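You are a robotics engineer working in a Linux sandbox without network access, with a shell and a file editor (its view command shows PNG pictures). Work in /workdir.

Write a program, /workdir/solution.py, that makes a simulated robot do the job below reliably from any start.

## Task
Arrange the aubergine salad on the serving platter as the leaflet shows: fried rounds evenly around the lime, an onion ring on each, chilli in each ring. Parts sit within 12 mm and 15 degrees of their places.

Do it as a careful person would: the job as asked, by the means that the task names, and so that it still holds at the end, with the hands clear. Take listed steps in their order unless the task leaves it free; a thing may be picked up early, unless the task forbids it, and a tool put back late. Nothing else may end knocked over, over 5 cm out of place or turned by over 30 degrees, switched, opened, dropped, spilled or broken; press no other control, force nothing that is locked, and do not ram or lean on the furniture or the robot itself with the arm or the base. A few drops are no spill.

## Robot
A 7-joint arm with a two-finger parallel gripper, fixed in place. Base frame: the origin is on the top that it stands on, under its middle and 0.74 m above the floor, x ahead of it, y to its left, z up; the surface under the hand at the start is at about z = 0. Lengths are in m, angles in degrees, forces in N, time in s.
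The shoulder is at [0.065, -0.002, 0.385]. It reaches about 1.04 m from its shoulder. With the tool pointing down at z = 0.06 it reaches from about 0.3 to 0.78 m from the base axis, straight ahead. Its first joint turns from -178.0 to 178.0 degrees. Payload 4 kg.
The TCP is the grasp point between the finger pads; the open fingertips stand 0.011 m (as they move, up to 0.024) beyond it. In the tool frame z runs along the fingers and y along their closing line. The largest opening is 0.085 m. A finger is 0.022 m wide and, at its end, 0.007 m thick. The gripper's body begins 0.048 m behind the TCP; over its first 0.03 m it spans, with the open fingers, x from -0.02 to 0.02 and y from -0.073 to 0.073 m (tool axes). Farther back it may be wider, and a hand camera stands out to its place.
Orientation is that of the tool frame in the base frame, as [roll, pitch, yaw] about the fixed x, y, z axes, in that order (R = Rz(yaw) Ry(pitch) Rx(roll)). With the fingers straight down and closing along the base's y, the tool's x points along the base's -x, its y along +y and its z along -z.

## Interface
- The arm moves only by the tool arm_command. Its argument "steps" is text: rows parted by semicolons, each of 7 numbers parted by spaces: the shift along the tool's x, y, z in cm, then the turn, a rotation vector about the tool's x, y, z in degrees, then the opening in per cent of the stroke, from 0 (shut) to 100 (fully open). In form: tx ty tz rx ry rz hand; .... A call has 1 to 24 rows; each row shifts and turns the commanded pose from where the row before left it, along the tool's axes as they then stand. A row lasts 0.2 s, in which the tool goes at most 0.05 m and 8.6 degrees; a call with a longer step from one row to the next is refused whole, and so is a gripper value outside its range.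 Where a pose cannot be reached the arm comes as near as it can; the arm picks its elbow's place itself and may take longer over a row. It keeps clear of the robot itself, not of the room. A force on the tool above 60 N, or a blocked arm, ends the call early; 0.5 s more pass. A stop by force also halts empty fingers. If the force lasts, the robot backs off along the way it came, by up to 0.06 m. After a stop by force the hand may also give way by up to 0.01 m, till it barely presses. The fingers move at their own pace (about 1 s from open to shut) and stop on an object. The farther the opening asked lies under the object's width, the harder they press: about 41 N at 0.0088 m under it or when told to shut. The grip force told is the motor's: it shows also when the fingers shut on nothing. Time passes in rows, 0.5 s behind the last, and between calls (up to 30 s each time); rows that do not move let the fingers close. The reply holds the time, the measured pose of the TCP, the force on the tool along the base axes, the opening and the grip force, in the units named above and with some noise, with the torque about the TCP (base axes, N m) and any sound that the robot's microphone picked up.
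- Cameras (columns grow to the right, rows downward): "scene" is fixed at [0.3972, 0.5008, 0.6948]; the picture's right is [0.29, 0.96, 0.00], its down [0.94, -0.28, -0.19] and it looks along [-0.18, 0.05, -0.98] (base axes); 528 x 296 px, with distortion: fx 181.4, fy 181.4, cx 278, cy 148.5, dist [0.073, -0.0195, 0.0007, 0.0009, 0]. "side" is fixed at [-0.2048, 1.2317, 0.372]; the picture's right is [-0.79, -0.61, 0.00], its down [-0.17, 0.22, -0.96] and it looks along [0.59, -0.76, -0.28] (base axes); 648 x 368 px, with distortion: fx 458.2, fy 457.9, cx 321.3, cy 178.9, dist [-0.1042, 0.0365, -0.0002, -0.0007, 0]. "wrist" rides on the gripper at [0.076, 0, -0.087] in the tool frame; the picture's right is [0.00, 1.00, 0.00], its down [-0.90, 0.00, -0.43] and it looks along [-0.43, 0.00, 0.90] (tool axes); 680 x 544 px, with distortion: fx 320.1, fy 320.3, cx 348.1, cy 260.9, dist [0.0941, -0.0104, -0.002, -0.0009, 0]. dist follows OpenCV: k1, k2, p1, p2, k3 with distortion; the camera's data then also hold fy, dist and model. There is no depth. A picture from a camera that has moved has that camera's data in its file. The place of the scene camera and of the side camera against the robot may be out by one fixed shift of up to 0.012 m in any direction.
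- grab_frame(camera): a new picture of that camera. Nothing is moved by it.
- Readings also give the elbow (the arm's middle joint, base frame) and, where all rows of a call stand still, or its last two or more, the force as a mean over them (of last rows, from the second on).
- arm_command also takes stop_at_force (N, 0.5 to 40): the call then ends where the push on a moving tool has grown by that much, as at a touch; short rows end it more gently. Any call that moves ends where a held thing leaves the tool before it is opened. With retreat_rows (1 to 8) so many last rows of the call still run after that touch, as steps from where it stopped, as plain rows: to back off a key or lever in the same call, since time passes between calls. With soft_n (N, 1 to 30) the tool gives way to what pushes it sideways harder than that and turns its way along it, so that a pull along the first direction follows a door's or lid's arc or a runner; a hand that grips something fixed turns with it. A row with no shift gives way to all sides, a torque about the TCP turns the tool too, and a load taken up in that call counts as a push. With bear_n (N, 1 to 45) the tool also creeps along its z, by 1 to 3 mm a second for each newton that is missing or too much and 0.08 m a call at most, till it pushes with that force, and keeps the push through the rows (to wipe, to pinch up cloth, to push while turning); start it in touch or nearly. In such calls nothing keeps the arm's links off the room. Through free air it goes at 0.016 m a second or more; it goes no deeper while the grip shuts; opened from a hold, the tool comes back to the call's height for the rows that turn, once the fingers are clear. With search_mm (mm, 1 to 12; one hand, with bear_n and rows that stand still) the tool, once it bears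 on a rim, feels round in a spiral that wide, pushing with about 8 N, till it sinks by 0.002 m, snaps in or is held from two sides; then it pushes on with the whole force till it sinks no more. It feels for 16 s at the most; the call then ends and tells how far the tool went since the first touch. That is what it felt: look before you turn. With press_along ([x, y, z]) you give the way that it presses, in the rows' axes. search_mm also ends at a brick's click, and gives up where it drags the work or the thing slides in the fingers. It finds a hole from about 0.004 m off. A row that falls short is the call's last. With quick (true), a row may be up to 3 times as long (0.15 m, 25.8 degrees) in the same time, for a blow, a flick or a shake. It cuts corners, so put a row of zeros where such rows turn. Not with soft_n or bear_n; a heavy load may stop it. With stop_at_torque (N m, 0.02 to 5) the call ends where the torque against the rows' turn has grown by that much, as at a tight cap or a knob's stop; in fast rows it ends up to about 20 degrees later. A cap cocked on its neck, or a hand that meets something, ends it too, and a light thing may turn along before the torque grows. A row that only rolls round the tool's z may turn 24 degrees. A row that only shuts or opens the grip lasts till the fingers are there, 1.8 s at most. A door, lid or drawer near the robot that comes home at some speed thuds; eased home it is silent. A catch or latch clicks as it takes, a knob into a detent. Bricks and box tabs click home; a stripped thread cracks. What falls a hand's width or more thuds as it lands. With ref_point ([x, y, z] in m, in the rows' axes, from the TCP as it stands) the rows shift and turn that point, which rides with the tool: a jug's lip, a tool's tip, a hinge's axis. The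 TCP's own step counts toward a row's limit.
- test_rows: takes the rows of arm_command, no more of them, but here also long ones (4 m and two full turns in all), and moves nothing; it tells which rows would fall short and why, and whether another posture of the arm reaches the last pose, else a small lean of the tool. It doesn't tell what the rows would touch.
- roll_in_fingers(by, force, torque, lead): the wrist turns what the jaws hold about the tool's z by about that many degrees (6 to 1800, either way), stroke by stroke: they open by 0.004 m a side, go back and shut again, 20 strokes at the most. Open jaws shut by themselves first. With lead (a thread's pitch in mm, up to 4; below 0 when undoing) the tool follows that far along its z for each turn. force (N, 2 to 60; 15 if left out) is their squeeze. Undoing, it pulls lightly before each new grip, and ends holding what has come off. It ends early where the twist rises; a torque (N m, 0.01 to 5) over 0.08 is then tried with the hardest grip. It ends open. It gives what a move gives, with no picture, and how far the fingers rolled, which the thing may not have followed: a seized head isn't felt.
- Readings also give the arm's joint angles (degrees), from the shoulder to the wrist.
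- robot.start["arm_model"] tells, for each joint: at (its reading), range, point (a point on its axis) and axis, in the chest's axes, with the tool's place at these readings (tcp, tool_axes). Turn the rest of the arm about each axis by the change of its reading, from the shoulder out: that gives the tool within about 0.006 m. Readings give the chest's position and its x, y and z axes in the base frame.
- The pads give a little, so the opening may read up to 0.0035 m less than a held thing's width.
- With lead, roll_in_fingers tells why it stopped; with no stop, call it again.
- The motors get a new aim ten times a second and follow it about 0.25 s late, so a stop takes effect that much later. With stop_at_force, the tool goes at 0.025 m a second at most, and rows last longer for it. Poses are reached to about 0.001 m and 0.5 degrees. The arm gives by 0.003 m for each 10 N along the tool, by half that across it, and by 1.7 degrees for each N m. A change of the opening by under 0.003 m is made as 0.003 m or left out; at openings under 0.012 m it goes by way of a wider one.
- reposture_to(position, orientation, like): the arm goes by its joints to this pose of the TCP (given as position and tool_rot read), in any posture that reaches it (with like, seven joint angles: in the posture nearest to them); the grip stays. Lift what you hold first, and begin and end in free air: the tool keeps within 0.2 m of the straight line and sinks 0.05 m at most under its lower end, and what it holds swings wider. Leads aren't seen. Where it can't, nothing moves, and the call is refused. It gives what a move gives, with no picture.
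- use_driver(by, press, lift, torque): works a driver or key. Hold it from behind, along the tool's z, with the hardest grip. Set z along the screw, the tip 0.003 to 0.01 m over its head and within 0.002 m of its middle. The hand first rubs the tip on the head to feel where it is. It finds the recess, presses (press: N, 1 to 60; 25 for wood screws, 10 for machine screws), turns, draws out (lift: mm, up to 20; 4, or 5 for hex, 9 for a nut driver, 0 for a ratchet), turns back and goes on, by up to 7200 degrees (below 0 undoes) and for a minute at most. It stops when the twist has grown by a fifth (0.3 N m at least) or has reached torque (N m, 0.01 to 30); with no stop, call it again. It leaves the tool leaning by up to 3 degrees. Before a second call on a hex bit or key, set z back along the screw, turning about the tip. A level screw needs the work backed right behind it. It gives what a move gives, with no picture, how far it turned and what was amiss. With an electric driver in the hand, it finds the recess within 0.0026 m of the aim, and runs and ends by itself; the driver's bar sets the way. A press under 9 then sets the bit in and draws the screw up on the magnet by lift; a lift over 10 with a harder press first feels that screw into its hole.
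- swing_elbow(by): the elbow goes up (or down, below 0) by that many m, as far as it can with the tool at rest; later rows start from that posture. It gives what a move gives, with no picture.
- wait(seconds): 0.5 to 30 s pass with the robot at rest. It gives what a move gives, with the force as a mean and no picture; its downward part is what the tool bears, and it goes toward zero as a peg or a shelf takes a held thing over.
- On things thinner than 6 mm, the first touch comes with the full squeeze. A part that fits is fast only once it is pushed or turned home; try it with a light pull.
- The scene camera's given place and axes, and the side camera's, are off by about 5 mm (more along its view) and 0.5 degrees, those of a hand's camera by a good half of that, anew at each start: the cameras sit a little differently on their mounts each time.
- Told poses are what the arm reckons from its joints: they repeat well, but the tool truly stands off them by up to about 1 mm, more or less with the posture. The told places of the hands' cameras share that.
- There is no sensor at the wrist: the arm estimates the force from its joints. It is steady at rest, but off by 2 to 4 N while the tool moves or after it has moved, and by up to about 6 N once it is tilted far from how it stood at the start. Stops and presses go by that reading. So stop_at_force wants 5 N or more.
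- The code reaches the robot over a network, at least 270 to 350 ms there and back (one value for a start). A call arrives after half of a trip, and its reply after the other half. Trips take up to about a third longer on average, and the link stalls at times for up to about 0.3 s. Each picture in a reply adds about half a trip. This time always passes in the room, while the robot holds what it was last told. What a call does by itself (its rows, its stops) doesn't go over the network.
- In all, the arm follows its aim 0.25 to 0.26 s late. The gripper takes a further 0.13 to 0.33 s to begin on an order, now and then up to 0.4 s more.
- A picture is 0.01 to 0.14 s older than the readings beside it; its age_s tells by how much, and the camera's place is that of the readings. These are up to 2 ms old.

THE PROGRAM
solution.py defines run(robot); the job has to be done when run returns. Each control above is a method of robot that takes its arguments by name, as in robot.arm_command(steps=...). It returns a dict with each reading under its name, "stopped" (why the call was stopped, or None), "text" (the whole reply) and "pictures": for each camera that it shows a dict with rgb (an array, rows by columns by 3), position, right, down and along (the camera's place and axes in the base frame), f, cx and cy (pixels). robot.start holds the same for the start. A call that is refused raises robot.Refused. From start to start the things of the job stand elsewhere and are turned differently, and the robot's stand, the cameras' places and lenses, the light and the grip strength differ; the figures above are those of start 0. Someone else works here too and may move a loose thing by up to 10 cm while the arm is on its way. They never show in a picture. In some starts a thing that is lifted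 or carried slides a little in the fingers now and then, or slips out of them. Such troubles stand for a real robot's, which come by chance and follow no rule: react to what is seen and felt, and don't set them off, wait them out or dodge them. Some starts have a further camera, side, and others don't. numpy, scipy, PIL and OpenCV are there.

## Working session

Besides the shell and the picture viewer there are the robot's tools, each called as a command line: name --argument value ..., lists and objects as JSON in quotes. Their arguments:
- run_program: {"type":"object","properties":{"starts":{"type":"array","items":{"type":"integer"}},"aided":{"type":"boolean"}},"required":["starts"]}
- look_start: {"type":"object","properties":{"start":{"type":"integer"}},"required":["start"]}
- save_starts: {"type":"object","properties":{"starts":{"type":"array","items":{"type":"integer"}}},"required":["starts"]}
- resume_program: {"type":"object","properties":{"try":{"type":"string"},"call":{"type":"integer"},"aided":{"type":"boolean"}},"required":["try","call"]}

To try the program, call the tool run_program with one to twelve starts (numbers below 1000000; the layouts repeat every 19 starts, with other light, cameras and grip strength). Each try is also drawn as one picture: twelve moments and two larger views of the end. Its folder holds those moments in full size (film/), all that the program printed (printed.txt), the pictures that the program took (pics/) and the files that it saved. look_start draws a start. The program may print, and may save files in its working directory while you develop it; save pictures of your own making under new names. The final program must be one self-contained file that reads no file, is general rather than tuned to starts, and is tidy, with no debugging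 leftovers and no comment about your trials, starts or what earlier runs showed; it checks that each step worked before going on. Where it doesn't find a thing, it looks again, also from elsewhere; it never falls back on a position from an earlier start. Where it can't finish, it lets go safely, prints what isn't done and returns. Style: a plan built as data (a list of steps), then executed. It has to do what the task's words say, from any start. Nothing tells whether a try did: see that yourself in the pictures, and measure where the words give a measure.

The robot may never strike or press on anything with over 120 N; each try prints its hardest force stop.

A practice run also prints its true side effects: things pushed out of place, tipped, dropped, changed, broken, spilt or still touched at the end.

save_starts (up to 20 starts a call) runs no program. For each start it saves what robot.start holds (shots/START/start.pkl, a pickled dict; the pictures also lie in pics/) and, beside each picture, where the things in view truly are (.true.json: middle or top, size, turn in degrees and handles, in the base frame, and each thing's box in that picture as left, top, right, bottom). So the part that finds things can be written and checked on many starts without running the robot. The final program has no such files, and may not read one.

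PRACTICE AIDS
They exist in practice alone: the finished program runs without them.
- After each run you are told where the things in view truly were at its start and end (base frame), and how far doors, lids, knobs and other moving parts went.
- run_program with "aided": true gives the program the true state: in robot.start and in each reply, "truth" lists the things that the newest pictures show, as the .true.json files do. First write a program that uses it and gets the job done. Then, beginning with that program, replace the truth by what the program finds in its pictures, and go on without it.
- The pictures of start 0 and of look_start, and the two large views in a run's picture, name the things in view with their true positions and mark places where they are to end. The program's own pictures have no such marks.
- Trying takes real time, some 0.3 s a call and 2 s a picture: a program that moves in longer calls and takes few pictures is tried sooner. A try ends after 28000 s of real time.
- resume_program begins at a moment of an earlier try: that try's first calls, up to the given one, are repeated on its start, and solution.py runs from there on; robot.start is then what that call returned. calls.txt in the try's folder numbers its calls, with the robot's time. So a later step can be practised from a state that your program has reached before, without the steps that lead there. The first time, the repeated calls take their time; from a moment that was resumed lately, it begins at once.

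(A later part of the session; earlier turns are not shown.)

```bash
cd /workdir && cat src/j_job.py
```

```text
# ---------------------------------------------------------------- the job

@dataclass(frozen=True)
class Step:
    """One piece to be placed, at a radius and an angle in the platter's frame."""
    kind: Kind
    radius: float = 0.0
    angle: float = 0.0

    def __str__(self):
        return f"{self.kind.name} " + (f"at {self.angle} degrees" if self.radius else "in the middle")

    def place(self, platter):
        return platter.to_base(self.radius * towards(self.angle))


@dataclass
class Move(Choice):
    """A way to take a piece for a step, or, with no step, to set it aside."""
    piece: Piece = None
    step: Step = None


def make_plan(platter):
    """The leaflet's steps in its order; each layer goes from the far side to the near one."""
    circle_steps = [Step(ROUND, CIRCLE_RADIUS, angle) for angle in CIRCLE_ANGLES]
    circle_steps.sort(key=lambda step: -apart(step.place(platter), SHOULDER))
    return [Step(LIME)] + [replace(step, kind=kind) for kind in (ROUND, RING, CHILLI) for step in circle_steps]


class Job:
    def __init__(self, robot):
        self.robot, self.arm = robot, Arm(robot)
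        self.mount, self.gains = np.zeros(6), LAMPLIGHT_GAINS
        self.fixtures, self.bare = None, Relief.flat(SHOULDER, 0.1)
        self.plan, self.pieces, self.held = [], [], None
        self.failures, self.surveys, self.unfound, self.done = [], 0, 0, set()

    # ---- what is known

    @property
    def holding(self):
        return self.held is not None and self.arm.grips

    def relief(self, without=None):
        return self.bare.with_pieces(piece for piece in self.pieces if piece is not without)

    def room(self, without=None):
        return Room(self.relief(without), self.arm.pose, self.failures)

    def uppermost(self, piece):
        """The piece itself, or the top one of those that lie on it."""
        above = [other for other in self.pieces if other.centre[2] > piece.centre[2] + 0.004
                 and apart(other.centre, piece.centre) < other.kind.radius + piece.kind.radius - 0.004]
        return self.uppermost(max(above, key=lambda other: other.centre[2])) if above else piece

    def covered(self, piece):
        return self.uppermost(piece) is not piece

    def piece_for(self, step):
        """The piece that sits as the step asks, or None. A covered piece is seen less exactly."""
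        seat = PLATTER_PROFILE[1][0]
        if step.kind in LIES_ON:
            if not self.piece_for(replace(step, kind=LIES_ON[step.kind])):
                return None
            seat += 2 * ROUND.half_height
        place = at_height(step.place(self.fixtures.platter), seat + step.kind.half_height)
        return next((piece for piece in self.pieces if piece.kind is step.kind and piece.tilt < TILT_TOLERANCE
                     and norm(piece.centre - place) < TOLERANCE + 0.0025 * self.covered(piece)), None)

    def undone(self):
        return [step for step in self.plan if not self.piece_for(step)]

    def goal(self, step, kind, without=None):
        """Where the step wants its piece; with no step, places to set a piece aside."""
        if step is None:
            return spare_places(kind, self.fixtures.board, self.relief(without))
        place = at_height(step.place(self.fixtures.platter), PLATTER_PROFILE[1][0])
        shifts = np.zeros((1, 3))
        if kind is ROUND:
            shifts = np.array([[0], [0.003]]) * towards(self.fixtures.platter.yaw + step.angle)
        elif kind in LIES_ON:
            base = self.piece_for(replace(step, kind=LIES_ON[kind]))
            if not base:
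                raise Snag(f"the {LIES_ON[kind].name} under it has moved")
            place = at_height(base.centre + 0.3 * (place - base.centre), place[2] + 2 * ROUND.half_height)
        return Goal(place + shifts, norm(shifts) / 0.003, final=True)

    # ---- looking

    def picture(self):
        opening = self.arm.reading["grip_width"]
        view = View(self.robot.grab_frame(camera="wrist")["pictures"]["wrist"], opening, self.mount, self.gains)
        if self.fixtures:
            self.fixtures.mask(view)
        return view

    def picture_from(self, pose):
        self.travel(pose)
        return self.picture()

    def find_board(self):
        """The board's rough spot, from the first pictures or else from a look around."""
        pictures = self.robot.start["pictures"]
        views = [View(pictures["scene"]), View(pictures["wrist"], self.arm.reading["grip_width"])]
        for way in (None, 0, 45, 90, -45, -90):
            if way is not None:
                self.arm.go_home(way)
                views = views[-2:] + [self.picture_from(Pose(at_height(SHOULDER + 0.5 * towards(way), 0.4), way, 30))]
            board = spot_board(views)
            press = board and find_press(views, board)
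            if press:
                return turned_to(board, bearing(press.centre - board.centre) + 75)
        raise Stuck("the cutting board can't be found")

    def survey(self, board):
        """Maps the whole counter. Every other survey looks from other places."""
        if self.surveys == MOST_SURVEYS:
            raise Stuck("what is needed can't be found or taken")
        spread, sense = ((1, 1), (1.3, -1))[self.surveys % 2]
        self.surveys += 1
        pictures = []
        for (x, y, z), twist in SURVEY:
            offset = board.to_base([x * spread, y * spread, 0]) - SHOULDER
            way, out = bearing(offset), max(norm(offset[:2]), 0.38)
            heading, lean = way + sense * twist, 25 if abs(twist) < 45 and out > 0.44 else 12
            camera = at_height(SHOULDER + out * towards(way), z)
            self.travel(Pose(camera - tool_axes(heading, lean) @ CAMERA_PLACE, heading, lean))
            self.arm.set_opening(STROKE)
            pictures.append(self.robot.grab_frame(camera="wrist")["pictures"]["wrist"])
        views = [View(picture, STROKE, self.mount, self.gains) for picture in pictures]
        board = turned_to(spot_board(views) or board, board.yaw)
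        self.gains = white_balance(views, board)
        views = [View(picture, STROKE, self.mount, self.gains) for picture in pictures]
        platter = find_platter(views, board.centre, 0.45)
        if platter is None:
            return self.survey(board)
        self.mount, board, platter = calibrate(views, board, platter)
        views = [View(picture, STROKE, self.mount, self.gains) for picture in pictures]
        press, leaflets = find_press(views, board), find_leaflets(views, board)
        if not press or len(leaflets) < 2:
            return self.survey(board)
        self.fixtures = Fixtures(board, Spot(platter, platter_yaw(views, platter)), press, find_basket(views, board), leaflets)
        self.bare = self.fixtures.relief()
        for view in views:
            self.fixtures.mask(view)
        self.pieces = Search(views, self.bare, board.centre, 0.56, []).run(self.pieces)
        self.unfound = len(missing_kinds(self.pieces))

    def platter_shift(self, views):
        centre = refind_platter(views, self.fixtures.platter.centre)
        return np.inf if centre is None else apart(centre, self.fixtures.platter.centre)

    def update(self, views, place, reach=0.13):
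        """Replaces what is known of the pieces near a place by what the views show."""
        def shown(piece):
            return apart(piece.centre, place) < reach - 0.01 and any(
                patch.in_sight > 0.9 for patch in patches_of(piece, views, ()))

        expected = [piece for piece in self.pieces if shown(piece)]
        known = [piece for piece in self.pieces if piece not in expected]
        self.pieces = Search(views, self.bare, place, reach, known).run(expected)

    def views_of(self, place, twist=0):
        first, second = viewpoints(place, self.relief().widened(0.015), self.failures, twist)
        self.travel(first)
        self.arm.set_opening(STROKE)
        return [self.picture(), self.picture_from(second)]

    def look_at(self, place):
        self.update(self.views_of(place), place)

    def look_at_platter(self, twist=0):
        views = self.views_of(self.fixtures.platter.centre + 0.03 * UP, twist)
        if self.platter_shift(views) > 0.002:
            centre = find_platter(views, self.fixtures.platter.centre, 0.15)
            if centre is None or apart(centre, self.fixtures.platter.centre) > 0.015:
                return self.survey(self.fixtures.board)
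            self.fixtures.platter = Spot(centre, platter_yaw(views, centre))
            self.bare = self.fixtures.relief()
        self.update(views, self.fixtures.platter.centre)

    # ---- handling

    def travel(self, end):
        """Moves over everything on the counter to a pose."""
        arm, aim, end = self.arm, end, end.within_reach()
        if arm.wound and not self.held and arm.pose.unlike(end) > 45:
            self.go_home()
        points = hand_points(arm.opening, arm.opening)[::3]
        if self.held:
            points = np.vstack([points, self.held.to_base(revolve(self.held.kind.outline))])
        relief = self.relief()
        way = route(arm.pose, end, relief.widened(0.015), points) or route(arm.pose, end, relief.widened(0.005), points)
        if way is None:
            raise Snag("there is no free way", aim)
        legs = [(way.place, way.axes, 0.035)]
        if way.place[0, 2] > arm.place[2] + 0.003:
            legs.insert(0, (way.place[0], way.axes[0], 0.02))
        if way.place[-1, 2] > end.place[2] + 0.0005:
            legs.append((end.place, end.axes, 0.02))
        if not arm.follow(legs) or not (arm.is_at(end) or arm.move(end)):
            raise Snag(arm.reading["stopped"], None if self.held and not arm.grips else aim)
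        if not arm.is_at(end):
            raise Snag("the arm fell short", aim)

    def check_grip(self):
        """Tightens a grip that has eased, looks how the piece sits in the fingers, and gives that view."""
        self.arm.grip(self.arm.opening)
        if not self.holding:
            raise Snag("nothing is between the fingers")
        view, pose = self.picture(), self.arm.pose
        self.held = pose.held(fit_held(pose.holding(self.held), view, pose.axes[:, 1]))
        return view

    def approach(self, move):
        """Looks closely at a move's piece on the way to it, and gives the move as planned anew from there."""
        hover, place = move.pose.raised(HOVER), move.piece.centre
        aside, _ = viewpoints(place, self.relief().widened(0.015), self.failures, hover.twist, hover)
        views = [self.picture_from(aside)]
        self.arm.set_opening(move.opening)
        views.append(self.picture_from(hover))
        self.update(views, place)
        piece = next((seen for seen in self.pieces if seen.kind is move.piece.kind and apart(seen.centre, place) < 0.006), None)
        if not piece or any(patch.overlap(piece) < 0.2 for patch in patches_of(piece, views[1:], ())):
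            raise Snag("the piece isn't where it was", hover)
        move = self.best_move([piece], move.step) or self.best_move([piece], None)
        if not move or self.covered(piece):
            raise Snag("the piece can't be taken as planned", hover)
        return move

    def take(self, move):
        arm, piece = self.arm, move.piece
        self.hover_over(move.pose)
        arm.set_opening(move.opening)
        reached = arm.lower(move.pose) < 0.003
        if reached:
            arm.grip(piece.kind.width - piece.kind.squeeze)
            self.pieces.remove(piece)
        if reached and arm.grips:
            self.held = squared_up(arm.pose.held(piece))
        else:
            arm.set_opening(move.opening)
        arm.move(move.pose.raised(HOVER).within_reach(), 0.008)
        if not self.holding:
            raise Snag("the piece didn't come up", move.pose)
        self.check_grip()

    def hover_over(self, pose):
        """Goes to just above a pose, unless the hand is there; tells whether it was."""
        there = apart(self.arm.place, pose.place) < 0.007 and self.arm.pose.unlike(pose) < 7
        if not there:
            self.travel(pose.raised(HOVER))
        return there

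    def put(self, step):
        arm = self.arm
        for _ in range(4):
            choice = choose_put(self.held, self.goal(step, self.held.kind), self.room())
            if not choice:
                raise Snag("the piece can't be put down as it is held")
            if self.hover_over(choice.pose):
                break
            view = self.check_grip()
            if step and self.platter_shift([view]) > 0.004:
                raise Snag("the platter isn't where it was", choice.pose)
        reached = arm.lower(choice.pose) < (0.007 if step else 0.02)
        if reached or not arm.grips:
            arm.set_opening(choice.opening)
            self.pieces.append(arm.pose.holding(self.held))
            self.held = None
        arm.move(choice.pose.raised(HOVER).within_reach(), 0.008)
        if not reached:
            raise Snag("the piece didn't get down to its place", choice.pose)

    # ---- working through the plan

    def best_move(self, pieces, step, bound=np.inf):
        """The cheapest transfer of one of the pieces to the step's place, or aside if there is no step."""
        best = Move()
        for piece in pieces:
            choice = choose_transfer(piece, self.goal(step, piece.kind, piece), self.room(piece), bound)
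            if choice.cost < bound:
                best, bound = Move(choice.cost, choice.pose, choice.opening, piece, step), choice.cost
        return best

    def clearing_move(self, wanted, cost):
        """A move that clears away what lies on or nearest to the wanted pieces, if that is why they cost so much."""
        open_room = Room(self.bare, self.arm.pose, [])
        if not any(choose_transfer(piece, self.goal(None, piece.kind), open_room, cost).cost + CROWDING < cost
                   for piece in wanted):
            return Move()
        gaps = {piece: min(apart(piece.centre, other.centre) - piece.kind.radius - other.kind.radius for other in wanted)
                for piece in self.pieces}
        tops = dict.fromkeys(self.uppermost(piece) for piece in sorted(gaps, key=gaps.get) if gaps[piece] < 0.045)
        return next(filter(None, (self.best_move([top], None) for top in tops if top not in wanted)), Move())

    def next_move(self, step):
        """The move that best serves a step: straight there or by way of the board. Strays on the platter go first."""
        placed = [self.piece_for(other) for other in self.plan]
        loose = [piece for piece in self.pieces if piece not in placed]
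        strays = [piece for piece in loose if apart(piece.centre, self.fixtures.platter.centre) < 0.11]
        wanted = strays or [piece for piece in loose if piece.kind is step.kind]
        free = [piece for piece in wanted if not self.covered(piece)]
        direct = self.best_move([piece for piece in free if piece.kind is step.kind and len(strays) < 2], step)
        bound = direct.cost - 4
        if 0 < bound < np.inf:
            spare = self.goal(None, step.kind).places[0] + step.kind.half_height * UP
            bound -= self.best_move([Piece(step.kind, spare)], step).cost
        move = self.best_move(free, None, bound) or direct
        return move if move.cost < CROWDING else self.clearing_move(wanted, move.cost) or move

    def advance(self, step):
        """Makes one move for a step, and looks at what came of it."""
        move = self.next_move(step)
        if not move:
            return self.survey(self.fixtures.board)
        move = self.approach(move)
        self.take(move)
        self.put(move.step)
        if move.step:
            self.done.add(move.step)
        else:
            self.look_at(self.pieces[-1].centre)
        self.look_at_platter()

    def recover(self, snags):
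        """Sets aside what is still held and looks at what may have changed; more widely after several snags."""
        place = at_height(self.arm.place, 0.02)
        if snags % 2 == 0:
            self.go_home()
        self.set_aside()
        self.held = None
        if snags % 4 == 0:
            self.survey(self.fixtures.board)
        self.look_at(place)
        self.look_at_platter()

    def take_stock(self):
        """Looks again, from other sides, if a step seems to have come undone or a piece to be gone."""
        for twist in (45, -45):
            if self.done.intersection(self.undone()):
                self.look_at_platter(twist)
        if len(missing_kinds(self.pieces)) > self.unfound:
            self.survey(self.fixtures.board)
            self.look_at_platter()
        self.done = set(self.plan).difference(self.undone())

    def execute(self):
        snags = 0
        for _ in range(MOST_MOVES):
            try:
                if snags:
                    self.recover(snags)
                self.take_stock()
                if not self.undone():
                    return
                self.advance(self.undone()[0])
                snags = 0
            except Snag as snag:
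                print(f"Trying again: {snag}.")
                snags += 1
                if snag.pose:
                    self.failures.append(snag.pose)
        raise Stuck("too many moves have failed")

    # ---- ending

    def set_aside(self):
        if self.holding:
            self.check_grip()
            self.put(None)

    def let_go(self):
        """Lowers what is held till it touches, wherever the hand is, and opens the fingers."""
        if self.holding:
            self.arm.lower(self.arm.pose.raised(-self.arm.place[2]))
            self.arm.set_opening(self.held.kind.width + RELEASE_GAP)
        self.held = None

    def go_home(self):
        self.arm.go_home(bearing(self.arm.place - SHOULDER))

    def withdraw(self):
        for action in (self.set_aside, self.let_go, self.go_home):
            with suppress(Snag, self.robot.Refused):
                action()


def run(robot):
    job = Job(robot)
    try:
        board = job.find_board()
        job.arm.go_home(bearing(board.centre - SHOULDER))
        job.survey(board)
        job.plan = make_plan(job.fixtures.platter)
        job.execute()
        print("The salad is arranged.")
    except (Stuck, Snag, robot.Refused) as trouble:
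        print(f"Stopping: {trouble}. Not done: {', '.join(map(str, job.undone())) or 'the whole salad'}.")
    job.withdraw()
```

```bash
cd /workdir && cat src/d_view.py src/e_fixtures.py src/f_relief.py
```

```text
# ---------------------------------------------------------------- pictures

def sample(image, pixels):
    """An 8-bit image's values at some pixels, from 0 to 1."""
    flat = pixels.reshape(-1, pixels.shape[-2], 2).astype(np.float32)
    return cv2.remap(image, flat, None, cv2.INTER_LINEAR).reshape(pixels.shape[:-1] + image.shape[2:]) / np.float32(255)


def disc(radius):
    size = 2 * int(round(radius)) + 1
    return cv2.getStructuringElement(cv2.MORPH_ELLIPSE, (size, size))


def enclosed(tint):
    """The inside of a tint's patches, with their holes filled."""
    patches = cv2.morphologyEx(np.uint8(tint > 0.4), cv2.MORPH_CLOSE, disc(2))
    outlines, _ = cv2.findContours(patches, cv2.RETR_CCOMP, cv2.CHAIN_APPROX_SIMPLE)
    for outline in outlines:
        if cv2.contourArea(outline) < 8000:
            cv2.fillPoly(patches, [outline], 1)
    return np.float32(cv2.erode(patches, disc(1)))


def colour_tints(rgb, gains):
    """Soft masks of the things' colours. Redness is zero on grey, white and wood, in light or shade."""
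    burnt = ramp(rgb[..., 0], 0.93, 0.99)
    r, g, b = cv2.split(rgb * gains)
    light = (r + g + b) / 3
    redness = (r - 1.7 * g + 0.7 * b) / (light + 0.1)
    yellowness = (g - b) / (light + 0.1)
    warmth = (r - b) / (light + 0.1)
    ridge = cv2.morphologyEx(b, cv2.MORPH_TOPHAT, np.ones((15, 15), np.uint8)) / (b + 0.2)
    fried = ramp(redness, 0.07, 0.19) * ramp(yellowness + 0.3 * ramp(light, 0.3, 0.1), 0.03, 0.12)
    purple = ramp(redness, 0.06, 0.14) * ramp(r - g, 0.02, 0.06) * ramp(yellowness, 0.13, 0.04)
    onion = np.maximum(purple, ramp(ridge, 0.15, 0.3) * ramp(yellowness, 0.22, 0.1))
    green = ramp(-redness - 0.1 * burnt, 0.12, 0.32) * ramp(warmth, -0.03, 0.1)
    gloss = enclosed(fried) * ramp(rgb[..., 0], 0.75, 0.9)
    green = np.maximum(green, enclosed(green) * ramp(light, 0.3, 0.5))
    return {
        "light": 0.75 * light,
        "red": r - g + 0.5,
        "glare": ramp(rgb.min(-1), 0.85, 0.95),
        "fried": np.maximum(fried, gloss),
        "onion": onion,
        "onion face": onion * ramp(g / (cv2.dilate(g * (onion > 0.5), np.ones((11, 11), np.uint8)) + 0.05), 0.55, 0.85),
        "green": green,
        "green face": cv2.morphologyEx(green * ramp(r / (g + 0.01), 0.72, 0.86), cv2.MORPH_OPEN, disc(2)),
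        "crimson": ramp(redness - yellowness, 0.03, 0.15) * ramp(light, 0.15, 0.25),
        "teal": ramp(-redness, 0.2, 0.4) * ramp(warmth, 0.05, -0.05),
        "wood": ramp(warmth, 0.22, 0.38) * ramp(abs(redness), 0.22, 0.12) * ramp(light, 0.22, 0.36),
        "yellow": ramp(warmth, 0.05, 0.4),
        "pale": ramp(light, 0.35, 0.6) * ramp(warmth, 0.4, 0.25),
        "counter": ramp(light, 0.5, 0.32) * ramp(np.hypot(redness, warmth), 0.35, 0.2),
    }


class View:
    """A picture and its camera. With an opening it is the hand's, and the fingers are masked."""

    def __init__(self, picture, opening=None, mount=np.zeros(6), gains=LAMPLIGHT_GAINS):
        self.rgb, self.gains = np.ascontiguousarray(picture["rgb"], np.uint8), np.float32(gains)
        self.lens = np.array([[picture["f"], 0, picture["cx"]],
                              [0, picture.get("fy", picture["f"]), picture["cy"]], [0, 0, 1]])
        self.dist = np.array(picture.get("dist", np.zeros(5)), float)
        self.told_place = np.array(picture["position"], float)
        self.told_turn = Rotation.from_matrix(np.column_stack([picture[k] for k in ("right", "down", "along")]))
        self.set_mount(mount)
        self.clear = np.full(self.rgb.shape[:2], 255, np.uint8)
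        if opening is not None:
            self.mask_fingers(opening)

    def set_mount(self, mount):
        """Applies the camera's shift (m) and turn (rad) on its mount, both in its own axes."""
        self.place = self.told_place + self.told_turn.apply(mount[:3])
        self.axes = (self.told_turn * Rotation.from_rotvec(mount[3:])).as_matrix()

    def mask_fingers(self, opening):
        to_base = self.told_turn.as_matrix() @ CAMERA_AXES.T
        edge = 8 if np.any(self.place != self.told_place) else 32
        for block in finger_blocks(opening) + [PALM]:
            self.hide((block_points(block, 0.02) - CAMERA_PLACE) @ to_base.T + self.told_place, edge)

    def hide(self, points, edge=6):
        """Masks a convex thing that is given by points on it."""
        ahead = points[unit(points - self.place) @ self.axes[:, 2] > 0.45]
        if len(ahead) > 2:
            hull = cv2.convexHull(np.int32(self.project(ahead)))
            cv2.fillConvexPoly(self.clear, hull, 0)
            cv2.polylines(self.clear, [hull], True, 0, edge)

    def project(self, points):
        local = (points - self.place) @ self.axes
        depth = np.maximum(local[..., 2], 1e-3)
        x, y = local[..., 0] / depth, local[..., 1] / depth
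        r2 = np.minimum(x * x + y * y, 4)
        k1, k2, p1, p2, k3 = self.dist
        gain = 1 + r2 * (k1 + r2 * (k2 + r2 * k3))
        bent = np.stack([x * gain + 2 * p1 * x * y + p2 * (r2 + 2 * x * x),
                         y * gain + 2 * p2 * x * y + p1 * (r2 + 2 * y * y)], -1)
        return np.clip(bent * np.diag(self.lens)[:2] + self.lens[:2, 2], -9999, 9999)

    def sees(self, points):
        return sample(self.clear, self.project(points)) > 0.99

    def read(self, tint, points):
        return sample(self.tints[tint], self.project(points))

    @cached_property
    def tints(self):
        rgb = cv2.GaussianBlur(np.float32(self.rgb) / 255, (0, 0), 0.7)
        return {name: np.uint8(255 * np.clip(tint, 0, 1)) for name, tint in colour_tints(rgb, self.gains).items()}

# ---------------------------------------------------------------- finding the large things

def from_above(views, tint, grid):
    """A tint laid onto a level grid and averaged over the views, and where any of them sees."""
    seen = [view.sees(grid) for view in views]
    total = sum(view.read(tint, grid) * mask for view, mask in zip(views, seen))
    return np.float32(total / np.maximum(sum(seen), 1)), np.float32(np.any(seen, axis=0))


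def mean_under(image, seen, stencil, least=0.5):
    """The mean of what is seen under a stencil, for each place of the stencil."""
    stencil = np.float32(stencil) / stencil.sum()
    total, share = (cv2.filter2D(layer, -1, stencil, borderType=cv2.BORDER_CONSTANT) for layer in (image * seen, seen))
    return total / np.maximum(share, least)


def beyond_box(points, size):
    """How far points lie outside a rectangle about the origin; below zero inside."""
    return (np.abs(points[..., :2]) - np.array(size) / 2).max(-1)


def best_match(views, grid, pattern, yaws):
    """The spot that best fits a pattern, and how well. A pattern gives (tint, region) pairs for points."""
    cell = grid[1, 0, 0] - grid[0, 0, 0]
    stencil = level_grid((0, 0), cell * round(0.24 / cell), cell, 0)
    layers = {tint: from_above(views, tint, grid) for tint, _ in pattern(stencil)}
    found = []
    for yaw in yaws:
        regions = pattern(Spot(np.zeros(3), yaw).to_own(stencil))
        score = np.prod([mean_under(*layers[tint], region) for tint, region in regions], axis=0)
        peak = np.unravel_index(score.argmax(), score.shape)
        found.append((Spot(at_height(grid[peak], 0), float(yaw)), score[peak]))
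    return max(found, key=lambda match: match[1])


def island(tint, beyond, border):
    """The pattern of a shape with bare counter around it."""
    return (tint, beyond < 0), ("counter", (beyond > 0) & (beyond < border))


def spot_board(views):
    """The cutting board's rough spot, its yaw known only up to quarter turns."""
    grid = level_grid((0.3, 0), 1.0, 0.008, BOARD_TOP)
    board, score = best_match(views, grid, lambda p: island("wood", beyond_box(p, (0.272, 0.272)), 0.028), range(0, 90, 3))
    return board if score > 0.25 else None


def turned_to(board, yaw):
    """The board's spot, turned by quarter turns to be nearest to this yaw."""
    return Spot(board.centre, yaw + wrap(board.yaw - yaw, 90))


def white_balance(views, board):
    """The gains that give the board its true colour."""
    grid = board.to_base(level_grid((0, 0), 0.12, 0.005, BOARD_TOP))
    colours = [sample(view.rgb, view.project(grid))[view.sees(grid)] for view in views[:4]]
    return BOARD_COLOUR / np.median(np.vstack(colours), 0)


def find_press(views, board):
    grid = level_grid(board.centre, 0.5, 0.003, PRESS_TOP)
    press, score = best_match(views, grid, lambda p: island("teal", beyond_box(p, PRESS_SIZE), 0.012),
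                              board.yaw + np.arange(-90, 90, 3))
    return press if score > 0.25 else None


def find_leaflets(views, board):
    """The middle of each leaflet's foot, found by the corner that faces the gap between them."""
    leaflets = []
    for side in (1, -1):
        def corner_pattern(points, side=side):
            x, y = points[..., 0], points[..., 1] * side
            sheet, front = (x > 0) & (x < 0.01), (x < 0) & (x > -0.01)
            return (("pale", sheet & (y > 0)), ("pale", sheet & (y > 0) & (y < 0.02)), ("counter", front & (y > 0)),
                    ("counter", (abs(x) < 0.007) & (y < 0) & (y > -0.02)))

        grid = level_grid(board.to_base([0.18, -0.13 + 0.22 * side, 0]), 0.24, 0.003, 0.004)
        corner, score = best_match(views, grid, corner_pattern, board.yaw + np.arange(-10, 11))
        if score > 0.3:
            leaflets.append(Spot(corner.to_base([0, side * LEAFLET_WIDTH / 2, 0]), corner.yaw))
    return leaflets


def circle(centre, radius, height):
    """Points on a level circle and their outward directions."""
    outward = towards(np.arange(0.0, 360, 3))
    return at_height(centre, height) + radius * outward, outward


def board_edge(board):
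    """Points on the board's upper edge and their outward directions."""
    outward = towards(np.repeat([0.0, 90, 180, 270], 30))
    along = np.tile(np.linspace(-0.45, 0.45, 30), 4)[:, None] * np.cross(UP, outward)
    points = (outward / 2 + along) * [*BOARD_SIZE, 0] + (BOARD_TOP - 0.0015) * UP
    return board.to_base(points), outward @ board.axes().T


def trace(view, tint, line, reach, ridge):
    """Follows a ridge or a falling edge near a line. Gives a function: a line's misses, in mm."""
    points, outward = line
    step, along = 0.0004, np.cross(UP, outward)
    offsets = np.arange(-reach, reach, step)
    across = points[:, None] + offsets[:, None] * outward[:, None]
    profile = sum(view.read(tint, across + shift * along[:, None]) for shift in np.linspace(-0.003, 0.003, 5))
    response = -ndimage.gaussian_filter1d(profile, 4 if ridge else 2, order=2 if ridge else 1, mode="nearest")
    best = response[:, 1:-1].argmax(1) + 1
    before, peak, after = (response[np.arange(len(best)), best + k] for k in (-1, 0, 1))
    offset = offsets[best] + step * np.clip((before - after) / np.minimum(before - 2 * peak + after, -1e-9) / 2, -1, 1)
    good = view.sees(across).all(1) & (ridge | (((view.place - points) * outward).sum(1) < 0))
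    if good.any():
        good &= peak > 0.4 * np.percentile(peak[good], 75)
    pixels = view.project(points + offset[:, None] * outward)
    tangents = view.project(points + 0.001 * along) - view.project(points)
    normals = tangents[:, ::-1] * [1, -1] / (norm(tangents)[:, None] ** 2 + 1e-9)
    return lambda moved: ((view.project(moved[0]) - pixels) * normals).sum(1)[good]


def fit_circle(views, tint, centre, rim):
    """The middle of a ridge-like circle near centre, or None where too little of it is found."""
    for reach in (0.008, 0.005):
        traces = [trace(view, tint, circle(centre, *rim), reach, True) for view in views]

        def misses(xy, traces=traces):
            return np.concatenate([found(circle(xy, *rim)) for found in traces])

        if len(misses(centre)) < 12:
            return None
        centre = at_height(least_squares(misses, centre[:2], loss="cauchy", f_scale=2, x_scale=0.002).x, 0)
    return centre


def find_basket(views, board):
    grid = level_grid(board.centre, 0.45, 0.003, BASKET_RIM[1])
    basket, score = best_match(views, grid, lambda p: island("wood", norm(p) - BASKET_PROFILE[0][-1], 0.015), [0])
    if score < 0.35:
        return None
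    centre = fit_circle(views, "light", basket.centre, BASKET_RIM)
    return basket if centre is None else Spot(centre)


def refind_platter(views, near):
    """The platter's middle, by the red band on its rim, if it is within a few millimetres of near."""
    centre = fit_circle(views, "red", near, PLATTER_BAND)
    if centre is None:
        return None
    band, seen = from_above(views, "crimson", circle(centre, *PLATTER_BAND)[0])
    return centre if band.sum() > 0.25 * seen.sum() else None


def find_platter(views, near, reach):
    grid = level_grid(near, reach + 0.14, 0.003, PLATTER_BAND[1])
    band, seen = from_above(views, "crimson", grid)
    off = abs(norm(level_grid((0, 0), 0.135, 0.003, 0)) - PLATTER_BAND[0])
    score = mean_under(band, seen, off < 0.003, 0.25) - mean_under(band, seen, (off > 0.006) & (off < 0.015), 0.25)
    return refind_platter(views, grid[np.unravel_index(score.argmax(), score.shape)])


def platter_yaw(views, centre):
    """The platter's turn, by the three unevenly spaced white panels in its yellow rim."""
    angles = np.arange(0, 360, 0.5)
    rim = centre + np.linspace(0.098, 0.113, 8)[:, None, None] * towards(angles) + 0.018 * UP
    yellow, seen = from_above(views, "yellow", rim)
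    yellow = np.where(seen > 0, yellow, np.median(yellow[seen > 0])).mean(0)
    off = abs(wrap(angles[:, None] - PLATTER_PANELS)).min(1)
    pattern = (off < 14) - 2.0 * (off < 7)
    return angles[np.argmax([yellow @ np.roll(pattern, k) for k in range(len(angles))])]


def calibrate(views, board, platter):
    """Fits the camera's mount, the board and the platter's middle to all views at once."""
    def lines(x):
        return board_edge(Spot(x[6:8], np.degrees(x[8]))), circle(x[9:], *PLATTER_BAND)

    def misses(x, traces):
        edge, band = lines(x)
        parts = [x[:6] / np.repeat([0.003, 0.005], 3)]
        for view, (on_edge, on_band) in zip(views, traces):
            view.set_mount(x[:6])
            parts += [on_edge(edge), on_band(band)]
        return np.concatenate(parts)

    x = np.r_[np.zeros(6), board.centre[:2], np.radians(board.yaw), platter[:2]]
    for reach in (0.022, 0.008, 0.005):
        edge, band = lines(x)
        for view in views:
            view.set_mount(x[:6])
        traces = [(trace(view, "light", edge, reach, False), trace(view, "red", band, 0.008, True)) for view in views]
        x = least_squares(misses, x, args=(traces,), loss="cauchy", x_scale=0.003).x
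    return x[:6], Spot(at_height(x[6:8], 0), np.degrees(x[8])), at_height(x[9:], 0)


# ---------------------------------------------------------------- the lie of the land

@dataclass
class Relief:
    """A map of heights, with the middle of its first cell at corner."""
    corner: np.ndarray
    heights: np.ndarray
    CELL = 0.0015

    @classmethod
    def flat(cls, centre, reach):
        return cls(centre[:2] - reach, np.zeros((round(2 * reach / cls.CELL),) * 2, np.float32))

    def cells(self, points):
        index = np.clip((points[..., :2] - self.corner) / self.CELL + 0.5, 0, len(self.heights) - 1).astype(int)
        return index[..., 0], index[..., 1]

    def at(self, points):
        return self.heights[self.cells(points)]

    def add(self, spot, reach, shape):
        """Adds a thing whose shape gives heights for points in its own frame."""
        (x0, x1), (y0, y1) = self.cells(spot.centre + [[-reach], [reach]])
        x, y = np.mgrid[x0:x1 + 1, y0:y1 + 1] * self.CELL + self.corner[:, None, None]
        window = self.heights[x0:x1 + 1, y0:y1 + 1]
        window[:] = np.maximum(window, shape(spot.to_own(np.stack([x, y, np.zeros_like(x)], -1))))

    def add_round(self, centre, profile):
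        self.add(Spot(centre), profile[0][-1], lambda points: np.interp(norm(points), *profile, right=0))

    def with_pieces(self, pieces):
        relief = Relief(self.corner, self.heights.copy())
        for piece in pieces:
            points = piece.to_base(surface_points(piece.kind, 0.001))
            np.maximum.at(relief.heights, self.cells(points), np.float32(points[:, 2]))
        return relief

    def widened(self, margin):
        return Relief(self.corner, cv2.dilate(self.heights, disc(margin / self.CELL)))


def leaflet_heights(points):
    """A leaflet, which leans back on its foot."""
    x, y = points[..., 0], points[..., 1]
    return np.clip(x * LEAFLET_SLOPE + 0.004, 0, LEAFLET_HEIGHT) * (abs(y) < LEAFLET_WIDTH / 2) * (x < LEAFLET_DEPTH)


@dataclass
class Fixtures:
    """The large things on the counter. The board's x points at the wall, its y away from the press."""
    board: Spot
    platter: Spot
    press: Spot
    basket: Spot
    leaflets: list

    def relief(self):
        relief = Relief.flat(self.board.centre, 0.7)
        relief.add(Spot(np.zeros(3)), 0.3, lambda p: PLINTH_TOP * (beyond_box(p, PLINTH_SIZE) < 0))
        relief.add(self.board, 0.2, lambda p: BOARD_TOP * (beyond_box(p, BOARD_SIZE) < 0))
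        relief.add(self.press, 0.12, lambda p: PRESS_TOP * (beyond_box(p, PRESS_SIZE) < 0))
        for post in self.press.to_base(PRESS_POSTS):
            relief.add_round(post, POST_PROFILE)
        relief.add_round(self.platter.centre, PLATTER_PROFILE)
        if self.basket:
            relief.add_round(self.basket.centre, BASKET_PROFILE)
        for leaflet in self.leaflets:
            relief.add(leaflet, 0.3, leaflet_heights)
        kit = self.board.to_own(self.press.centre)[1]
        wall = max(self.board.to_own(leaflet.centre)[0] for leaflet in self.leaflets) + LEAFLET_DEPTH - 0.01
        relief.add(self.board, 0.7, lambda p: np.interp(kit - p[..., 1], *PRESS_KIT_PROFILE) + (p[..., 0] > wall))
        return relief

    def mask(self, view):
        """Masks what stands tall enough to hide the counter."""
        across, up = np.meshgrid(np.linspace(-0.5, 0.5, 30) * LEAFLET_WIDTH, np.linspace(0, LEAFLET_HEIGHT, 20))
        for leaflet in self.leaflets:
            view.hide(leaflet.to_base(np.stack([up / LEAFLET_SLOPE, across, up], -1).reshape(-1, 3)))
        for post in self.press.to_base(PRESS_POSTS):
            view.hide(post + revolve([(0.007, height) for height in np.linspace(0, POST_PROFILE[1][0], 10)], 8))
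```

```bash
cd /workdir && cat src/h_plan.py src/i_arm.py; cat dev/build.sh dev/t.sh dev/ed.py dev/lg.sh dev/bench.sh
```

```text
# ---------------------------------------------------------------- choosing poses for the hand

@dataclass
class Pose:
    """A pose of the TCP with the fingers closing level, or an array of such poses."""
    place: np.ndarray
    heading: np.ndarray
    lean: np.ndarray

    def __getitem__(self, index):
        return Pose(self.place[index], self.heading[index], self.lean[index])

    @property
    def axes(self):
        return tool_axes(self.heading, self.lean)

    @property
    def wrist(self):
        """The wrist's place, from the shoulder."""
        return self.place - HAND_LENGTH * self.axes[..., 2] - SHOULDER

    @property
    def twist(self):
        return wrap(self.heading - bearing(self.wrist))

    def raised(self, height):
        return Pose(self.place + np.asarray(height)[..., None] * UP, self.heading, self.lean)

    def within_reach(self):
        """The pose, drawn in toward the shoulder if the arm is too short for it."""
        level = self.wrist * [1, 1, 0]
        excess = norm(level) - np.sqrt(WRIST_RANGE[1] ** 2 - self.wrist[..., 2] ** 2)
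        return Pose(self.place - unit(level) * np.maximum(excess, 0)[..., None], self.heading, self.lean)

    def unlike(self, other):
        """By how many degrees the two hands' ways of gripping differ."""
        return np.hypot(wrap(self.heading - other.heading), self.lean - other.lean)

    def likeness(self, others):
        """About how many of the other poses are much the same, whatever their height."""
        return sum(np.exp(-(self.unlike(other) / 25) ** 2) * (apart(self.place, other.place) < 0.02) for other in others)

    def to_base(self, points):
        return points @ np.float32(np.swapaxes(self.axes, -1, -2)) + np.float32(self.place[..., None, :])

    def holding(self, held):
        """Where a piece is that is given in the tool's frame."""
        return Piece(held.kind, self.place + self.axes @ held.centre, self.axes @ held.axis)

    def held(self, piece):
        """A piece in the tool's frame."""
        return Piece(piece.kind, (piece.centre - self.place) @ self.axes, piece.axis @ self.axes)

    def strain(self):
        """How awkward the pose is for the arm with its elbow up; infinite where it is out of reach."""
        wrist = self.wrist
        span, out = norm(wrist), norm(wrist[..., :2])
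        fold = np.arccos(np.clip((span ** 2 + FOREARM ** 2 - UPPER_ARM ** 2) / (2 * span * FOREARM), -1, 1))
        pitch = (np.arctan2(wrist[..., 2], out) - fold)[..., None]
        forearm = np.cos(pitch) * towards(bearing(wrist)) + np.sin(pitch) * UP
        bend = np.degrees(np.arccos(np.clip((forearm * self.axes[..., 2]).sum(-1), -1, 1)))
        reached = (span > WRIST_RANGE[0]) & (span < WRIST_RANGE[1]) & (out > 0.24) & (bend < 110) & (abs(self.twist) < 140)
        backward = ramp(self.lean * np.cos(np.radians(self.twist)) - 90 - np.degrees(pitch[..., 0]), -15, 15)
        sideways = self.lean * np.sin(np.radians(self.twist))
        cost = ((self.twist / 80) ** 2 + 4 * ramp(abs(self.twist), 90, 140) + (sideways / 35) ** 2
                + ((self.lean - 28) / 60) ** 2 + 2 * ramp(self.lean, 45, 65)
                + ramp(span, 0.715, 0.735) + ramp(out, 0.34, 0.24) + backward)
        return np.where(reached, cost, np.inf)


class Room:
    """Tells how high the hand has to be to keep clear of a relief, with more or less to spare."""
    MARGINS = ((0.006, 0.0), (0.003, 0.7), (0.0015, 2.5))   # sideways margins, and the cost of having no more

    def __init__(self, relief, hand, failures):
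        self.hand, self.failures = hand, failures
        tall = Relief(relief.corner, relief.heights * (relief.heights > 0.045)).widened(0.006)
        self.relief = Relief(relief.corner, np.maximum(relief.heights, tall.heights))
        self.layers = [self.relief.widened(margin).heights for margin, _ in self.MARGINS]
        self.costs = np.array([[cost] for _, cost in self.MARGINS])

    def effort(self, poses):
        """The poses' strain, and more for turning the hand or for being like a pose that has failed."""
        moved = (poses.unlike(self.hand) > 6) | (apart(poses.place, self.hand.place) > 0.015)
        return poses.strain() + 0.5 * moved + 3 * poses.likeness(self.failures)

    def lifts(self, poses, narrow, wide):
        """For each margin and pose, how far the hand has to be raised to be free at these openings."""
        lifts = np.zeros((len(self.layers), len(poses.lean)))
        for lean in np.unique(poses.lean):
            points = poses[poses.lean == lean].to_base(underside(narrow, wide, lean))
            cells = self.relief.cells(points)
            lifts[:, poses.lean == lean] = [(layer[cells] - points[..., 2]).max(-1) for layer in self.layers]
        return np.maximum(lifts + CLEARANCE, 0)


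@dataclass
class Choice:
    """A pose chosen for taking or putting a piece; false where there is none."""
    cost: float = np.inf
    pose: Pose = None
    opening: float = STROKE

    def __bool__(self):
        return bool(np.isfinite(self.cost))

    def __lt__(self, other):
        return self.cost < other.cost


@dataclass
class Goal:
    """Where a piece may be set down: places for the middle of its underside, each with a cost."""
    places: np.ndarray
    costs: np.ndarray
    final: bool


LEANS = sorted(np.arange(-35.0, 66, 5), key=lambda lean: abs(lean - 35))
HEADINGS = np.arange(0.0, 360, 10)


def combinations(*ranges):
    return [values.ravel() for values in np.meshgrid(*ranges, indexing="ij")]


def cheapest(costs, poses, lifts, openings):
    margin, index = np.unravel_index(costs.argmin(), costs.shape)
    return Choice(costs[margin, index], poses[index].raised(lifts[margin, index]), openings[index])


def grip_cost(piece, poses):
    """How poorly the pads would bear on the piece."""
    kind, axes = piece.kind, poses.axes
    flank = (piece.centre + np.linspace(*kind.flank, 12)[:, None] * piece.axis - poses.place[..., None, :]) @ axes
    inside = np.minimum(FINGER_WIDTH / 2 - abs(flank[..., 0]), fingertip(kind.width) - flank[..., 2])
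    contact = ramp(inside, 0, 0.0025).mean(-1) * np.ptp(kind.flank)
    askew = np.degrees(np.arcsin(np.clip(abs(axes[..., 1] @ piece.axis), 0, 1)))
    if kind is CHILLI:
        askew = np.minimum(askew, 100 - askew)
    return np.where((contact > 0.0025) & (askew < 45), (0.005 / (contact + 1e-6)) ** 2 + (askew / 10) ** 2, np.inf)


def choose_take(piece, room, lean, headings, bound):
    """The best way to take a piece with this lean. Where a grip has failed before, the fingers go deeper."""
    kind, tip = piece.kind, fingertip(piece.kind.width)
    heading, along, depth = combinations(headings, np.linspace(-0.014, 0.014, 9), kind.depths)
    depth = depth + 0.003 * sum(norm(failure.place - piece.centre) < 0.035 for failure in room.failures[-3:])
    place = piece.centre + np.mean(kind.flank) * piece.axis
    corner = tip * np.cos(np.radians(lean)) + FINGER_WIDTH / 2 * abs(np.sin(np.radians(lean)))
    axes = tool_axes(heading, lean)
    offset = (along[:, None] * axes[..., 0] + tip * axes[..., 2]) * [1, 1, 0]
    poses = Pose(place - offset, heading, np.full_like(heading, lean)).raised(corner - depth)
    costs = room.effort(poses) + 0.1 * (along / 0.01) ** 2
    usable = costs + grip_cost(piece, poses) < bound
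    if not usable.any():
        return Choice()
    poses, costs, choices = poses[usable], costs[usable], []
    for gap, gap_cost in ((0.012, 0), (0.006, 1.2)):
        lifts = room.lifts(poses, kind.width, kind.width + gap)
        total = costs + gap_cost + room.costs + [grip_cost(piece, poses.raised(lift)) for lift in lifts]
        choices.append(cheapest(total, poses, lifts, np.full(len(costs), kind.width + gap)))
    return min(choices)


def squared_up(held):
    """A piece in the tool's frame, once the pads have centred it and turned it square to them."""
    lengthwise = abs(held.axis[1]) > 0.75
    return Piece(held.kind, held.centre * [1, 0, 1], unit(held.axis * ([0, 1, 0] if lengthwise else [1, 0, 1])))


def choose_put(held, goal, room, bound=np.inf):
    """The best way to set down a held piece. Off the platter it may also be laid ready to be stood up."""
    kind = held.kind
    index, heading, lean = combinations(np.arange(len(goal.places)), HEADINGS, LEANS)
    heading = heading + bearing(goal.places - SHOULDER)[index]
    axes = tool_axes(heading, lean)
    axis, body = axes @ held.axis, held.to_base(revolve(kind.outline))
    place = goal.places[index] - axes @ held.centre * [1, 1, 0]
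    poses = Pose(place, heading, lean).raised(0.001 - (axes[:, 2] @ body.T).min(1))
    tilt = np.degrees(np.arccos(np.clip(abs(axis[:, 2]) if kind.two_sided else axis[:, 2], -1, 1)))
    if goal.final:
        askew = np.where(tilt < 0.4 * kind.topples, (7 * tilt / kind.topples) ** 2, np.inf)
    else:
        crosswise = wrap(bearing(axis) - bearing(place - SHOULDER), 180)
        laid = np.where(abs(tilt - 90) < 10, 12 + (crosswise / 20) ** 2 + ((tilt - 90) / 5) ** 2, np.inf)
        askew = np.where(tilt < kind.topples, (4.5 * tilt / kind.topples) ** 2, laid)
    costs = goal.costs[index] + room.effort(poses) + askew
    usable = np.flatnonzero(costs < bound)
    usable = usable[np.argsort(costs[usable])[:250]]
    if not len(usable):
        return Choice()
    poses, opening = poses[usable], kind.width + RELEASE_GAP
    drops = room.lifts(poses, kind.width, opening)
    total = costs[usable] + room.costs + np.where(drops < 0.011, (drops / 0.0035) ** 2, np.inf)
    return cheapest(total, poses, drops, np.full(len(usable), opening))


def choose_transfer(piece, goal, room, bound=np.inf):
    """The best way to take a piece such that it can be put at the goal, with the cost of both."""
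    best = Choice()
    headings = HEADINGS + bearing(piece.axis if piece.tilt > 1 else piece.centre - SHOULDER)
    sides = np.split(headings - 90, 2) if piece.tilt > 1 else [headings]
    for lean, side in product(LEANS, sides):
        take = choose_take(piece, room, lean, side, bound)
        if take.cost < bound:
            put = choose_put(squared_up(take.pose.held(piece)), goal, room, bound - take.cost)
            best = min(best, replace(take, cost=take.cost + put.cost))
            bound = min(bound, best.cost)
    return best


def spare_places(kind, board, relief):
    """A goal of a few bare places within easy reach, on the board if there is room."""
    x, y = combinations(np.arange(-0.3, 0.11, 0.01), np.arange(-0.12, 0.15, 0.01))
    places = board.to_base(np.column_stack([x, y, 0 * x]))
    places[:, 2] = relief.at(places)
    around = level_grid((0, 0), 0.08, 0.004, 0).reshape(-1, 3)
    rise = relief.at(places[:, None] + around) - places[:, 2:]
    even, free = (np.where(bump > 0.002, norm(around), 0.08).min(1) for bump in (abs(rise), rise))
    on_board, on_counter = np.isclose(places[:, 2], BOARD_TOP), places[:, 2] == 0
    costs = ((0.08 - free) / 0.03) ** 2 + ((apart(places, SHOULDER) - 0.5) / 0.08) ** 2 + 1.5 * on_counter
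    chosen = []
    for index in np.argsort(costs + 100 * (even < kind.radius + 0.015) + 1000 * ~(on_board | on_counter)):
        if len(chosen) < 4 and all(apart(places[index], places[chosen]) > 0.06):
            chosen.append(index)
    return Goal(places[chosen], costs[chosen], final=False)


def viewpoints(place, relief, failures, twist, last=None):
    """Two poses that show a place from different sides; the second may be given."""
    heading, lean, distance = combinations(bearing(place - SHOULDER) + np.arange(-90, 91, 15),
                                           np.arange(0.0, 56, 5), (0.2, 0.24, 0.29, 0.36))
    axes = tool_axes(heading, lean)
    sight = axes @ unit(CAMERA_AXES @ [0, 0.2, -1])
    poses = Pose(place + distance[:, None] * sight - axes @ CAMERA_PLACE, heading, lean)
    hand = poses.to_base(hand_points(STROKE, STROKE)[::7])
    ray = place + np.arange(0.04, 0.3, 0.005)[:, None, None] * sight
    crowded = (relief.at(hand) + 0.03 > hand[..., 2]).any(1)
    blind = (relief.at(ray) > ray[..., 2]).any(0)
    costs = (poses.strain() + ((poses.twist - twist) / 50) ** 2 + 12 * (1 - sight[:, 2]) + 10 * distance
             + 1000 * crowded + 5 * blind + 3 * poses.likeness(failures))
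    last = last or poses[costs.argmin()]
    other_sight = unit(last.place + last.axes @ CAMERA_PLACE - place)
    spread = np.degrees(np.arccos(np.clip(sight @ other_sight, -1, 1)))
    return poses[(costs + 8 * ramp(spread, 28, 0)).argmin()], last


def route(start, end, relief, points):
    """Poses from above the start to above the end, no higher than the hand needs to clear the relief."""
    def blend(first, second):
        return np.linspace(first, second, 60)

    way, lean = blend(bearing(start.wrist), bearing(end.wrist)), blend(start.lean, end.lean)
    heading = way + blend(start.twist, end.twist)
    place = SHOULDER + blend(norm(start.wrist[:2]), norm(end.wrist[:2]))[:, None] * towards(way)
    poses = Pose((place + HAND_LENGTH * tool_axes(heading, lean)[..., 2]) * [1, 1, 0], heading, lean)
    heights = blend(start.place[2], end.place[2])
    for _ in range(2):
        hand = poses.raised(heights).within_reach().to_base(points)
        heights = heights + np.maximum((relief.at(hand) - hand[..., 2]).max(1) + 0.015, 0)
        heights = np.minimum(np.maximum.accumulate(heights), np.maximum.accumulate(heights[::-1])[::-1])
        if heights.max() > 0.6:
            return None
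    return poses.raised(heights).within_reach()


# ---------------------------------------------------------------- moving the arm

class Snag(Exception):
    """Something didn't go as planned, and may be tried again. If a pose was at fault, it is given."""

    def __init__(self, reason, pose=None):
        super().__init__(reason)
        self.pose = pose


class Stuck(Exception):
    """The job can't go on."""


class Arm:
    def __init__(self, robot):
        self.robot, self.reading, self.opening = robot, robot.start, STROKE

    @property
    def place(self):
        return np.array(self.reading["position"], float)

    @property
    def turn(self):
        return Rotation.from_euler("xyz", self.reading["tool_rot"], degrees=True)

    @property
    def pose(self):
        _, closing, pointing = self.turn.as_matrix().T
        ahead = unit(np.cross(UP, closing))
        return Pose(self.place, bearing(ahead), np.degrees(np.arctan2(pointing @ ahead, -pointing[2])))

    @property
    def grips(self):
        return self.reading["finger_force"] > 1

    @property
    def wound(self):
        """Whether the elbow has swung out, or the wrist has turned far toward its stops."""
        return np.any(np.abs(self.reading["joint angles"][2::2]) > (70, 100, 150))

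    def send(self, rows, **stops):
        """Runs rows of shifts and turns; tells whether they ran to their end."""
        for first in range(0, len(rows), 24):
            steps = "; ".join(" ".join(f"{value:.4f}" for value in (*row, 100 * self.opening / STROKE))
                              for row in rows[first:first + 24])
            self.reading = self.robot.arm_command(steps=steps, **stops)
            if self.reading["stopped"]:
                return False
        return True

    def follow(self, legs, **stops):
        """Moves along legs (places, tool axes, longest stride), easing in and out of each."""
        place, turn, rows = self.place, self.turn, []
        for places, axes, stride in legs:
            places = np.vstack([place, places])
            turns = Rotation.from_matrix(np.vstack([turn.as_matrix(), axes.reshape(-1, 3)]).reshape(-1, 3, 3))
            angles = np.degrees((turns[:-1].inv() * turns[1:]).magnitude())
            effort = np.r_[0, np.cumsum(np.maximum(norm(np.diff(places, axis=0)) / stride, angles / 7) + 1e-6)]
            paces = np.r_[0.5, np.ones(int(effort[-1])), 0.5]
            marks = np.minimum(np.cumsum(paces) / paces.sum(), 1) * effort[-1]
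            for mark, next_turn in zip(marks, Slerp(effort, turns)(marks)):
                next_place = np.array([np.interp(mark, effort, column) for column in places.T])
                rows.append([*100 * turn.inv().apply(next_place - place), *(turn.inv() * next_turn).as_rotvec(degrees=True)])
                place, turn = next_place, next_turn
        return self.send(rows + [np.zeros(6)], **stops)

    def move(self, pose, stride=0.015, **stops):
        return self.follow([(pose.place, pose.axes, stride)], **stops)

    def lower(self, pose):
        """Goes straight down to a pose, unless a touch is felt twice on the way. Gives the height that is left."""
        gripped = self.grips
        for force in (6, 7):
            if self.place[2] - pose.place[2] > 0.002 and self.grips == gripped:
                over = pose.raised(self.place[2] - pose.place[2]).within_reach()
                self.follow([(over.place, over.axes, 0.005), (pose.place, pose.axes, 0.004)], stop_at_force=force)
        return self.place[2] - pose.place[2]

    def set_opening(self, opening):
        if opening != self.opening:
            self.opening = opening
            self.send(np.zeros((2, 6)))

    def grip(self, opening):
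        """Shuts to an opening, or a little more if that is so near the piece's width that the fingers would chatter."""
        self.set_opening(opening)
        if self.reading["stopped"]:
            self.send(np.zeros((3, 6)))
        if self.grips and self.reading["grip_width"] - opening < 0.0019:
            self.set_opening(self.reading["grip_width"] - 0.003)

    def is_at(self, pose):
        return norm(self.place - pose.place) < 0.005 and self.pose.unlike(pose) < 3

    def reposture(self, way):
        """Takes a posture with the elbow up and the camera outward, facing this way; tells whether it could."""
        with suppress(self.robot.Refused):
            self.reading = self.robot.reposture_to(
                position=at_height(SHOULDER + 0.42 * towards(way), 0.38).tolist(),
                orientation=Rotation.from_matrix(tool_axes(way, 15)).as_euler("xyz", degrees=True).tolist(),
                like=[float(way), 5, 0, 105, 0, 55, 0])
            return True
        return False

    def go_home(self, way):
        """Rises, draws in and takes the home posture. If need be it straightens the wrist, which then unwinds on the spot."""
        here, axes = bearing(self.place - SHOULDER), self.turn.as_matrix()
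        drawn_in = at_height(SHOULDER + 0.45 * towards(here), 0.4)
        self.follow([(at_height(self.place, max(self.place[2], 0.2)), axes, 0.03), (drawn_in, axes, 0.04)])
        if not self.reposture(way):
            straighten, _ = Rotation.align_vectors([tool_axes(here, 50)[:, 2]], [self.turn.as_matrix()[:, 2]])
            self.follow([(drawn_in, (straighten * self.turn).as_matrix(), 0.04)])
            self.reading = self.robot.swing_elbow(by=0.4)
            self.reposture(here)
#!/bin/bash
cd /workdir
if [ "$1" = final ]; then cat src/*.py > solution.py; else cat src/*.py dev/debug.py > solution.py; fi
python -c "import solution" && wc -l solution.py
#!/bin/bash
cd /workdir; f=out/t_$$.py; (cat src/*.py dev/replay.py; cat) > $f; OMP_NUM_THREADS=1 python -u $f; rm $f
import re
def sub(f,a,b,n=1):
    t=open(f).read();assert t.count(a)>=1,(f,a);assert n!=1 or t.count(a)==1,(f,a,t.count(a));open(f,'w').write(t.replace(a,b))
def between(f,a,b,new):
    t=open(f).read();i=t.index(a);j=t.index(b,i) if b else len(t);open(f,'w').write(t[:i]+new+t[j:])
A,B,C,D,E,F,G,H,I,J=('/workdir/src/'+x for x in('a_head.py','b_geom.py','c_hand.py','d_view.py','e_fixtures.py','f_relief.py','g_pieces.py','h_plan.py','i_arm.py','j_job.py'))
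#!/bin/bash
# prints only the moves of a run in which something unusual happened
python - "$@" <<'P'
import sys,re
for d in sys.argv[1:]:
    t=open(f'/workdir/runs/{d}/log.txt').read();print('==',d)
    for b in re.split(r'\n(?=\[\d+ t)',t)[1:]:
        L=b.split('\n');ups=[l for l in L if l.startswith('    u')]
        cnt=lambda l:[len(re.findall(r'[a-z]\[',x)) for x in l.split(' new')]
        if 'ASIDE' in b or '!!' in b or 'Trying' in b or 'SURVEY' in b or 'Stopping' in b or 'Trace' in b or 'HOME' in b and '>> The s' not in b or any(len(set(cnt(l)))>1 for l in ups):
            last=''
            for l in L:
                if l.startswith(('    held','END','>> The s')) or not l or ('joints' in l and 'joints' in last):continue
                last=l;l=re.sub(r'\[[ 0-9.]+\]\[[ 0-9.]+\]','',l);l=re.sub(r'; the commanded.*?(None|\[)',r' \1',l).replace('the force on the tool changed by as much as was asked','touch').replace('arm_command ','')
                if l.startswith('    lower'):l=l.split(' err')[0]
                print(l[:170].replace('    ',' ').replace(', ',','))
P
#!/bin/bash
cd /workdir
cat dev/bench.py dev/bench1.py | RUNS="017_start19 017_start20 017_start21 017_start22 016_start18 016_start36 016_start9" dev/t.sh > out/b1.txt 2>&1 &
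cat dev/bench.py dev/bench1.py | RUNS="017_start26 017_start29 017_start30 017_start35 016_start24 016_start14" dev/t.sh > out/b2.txt 2>&1; wait; cat out/b1.txt out/b2.txt
```

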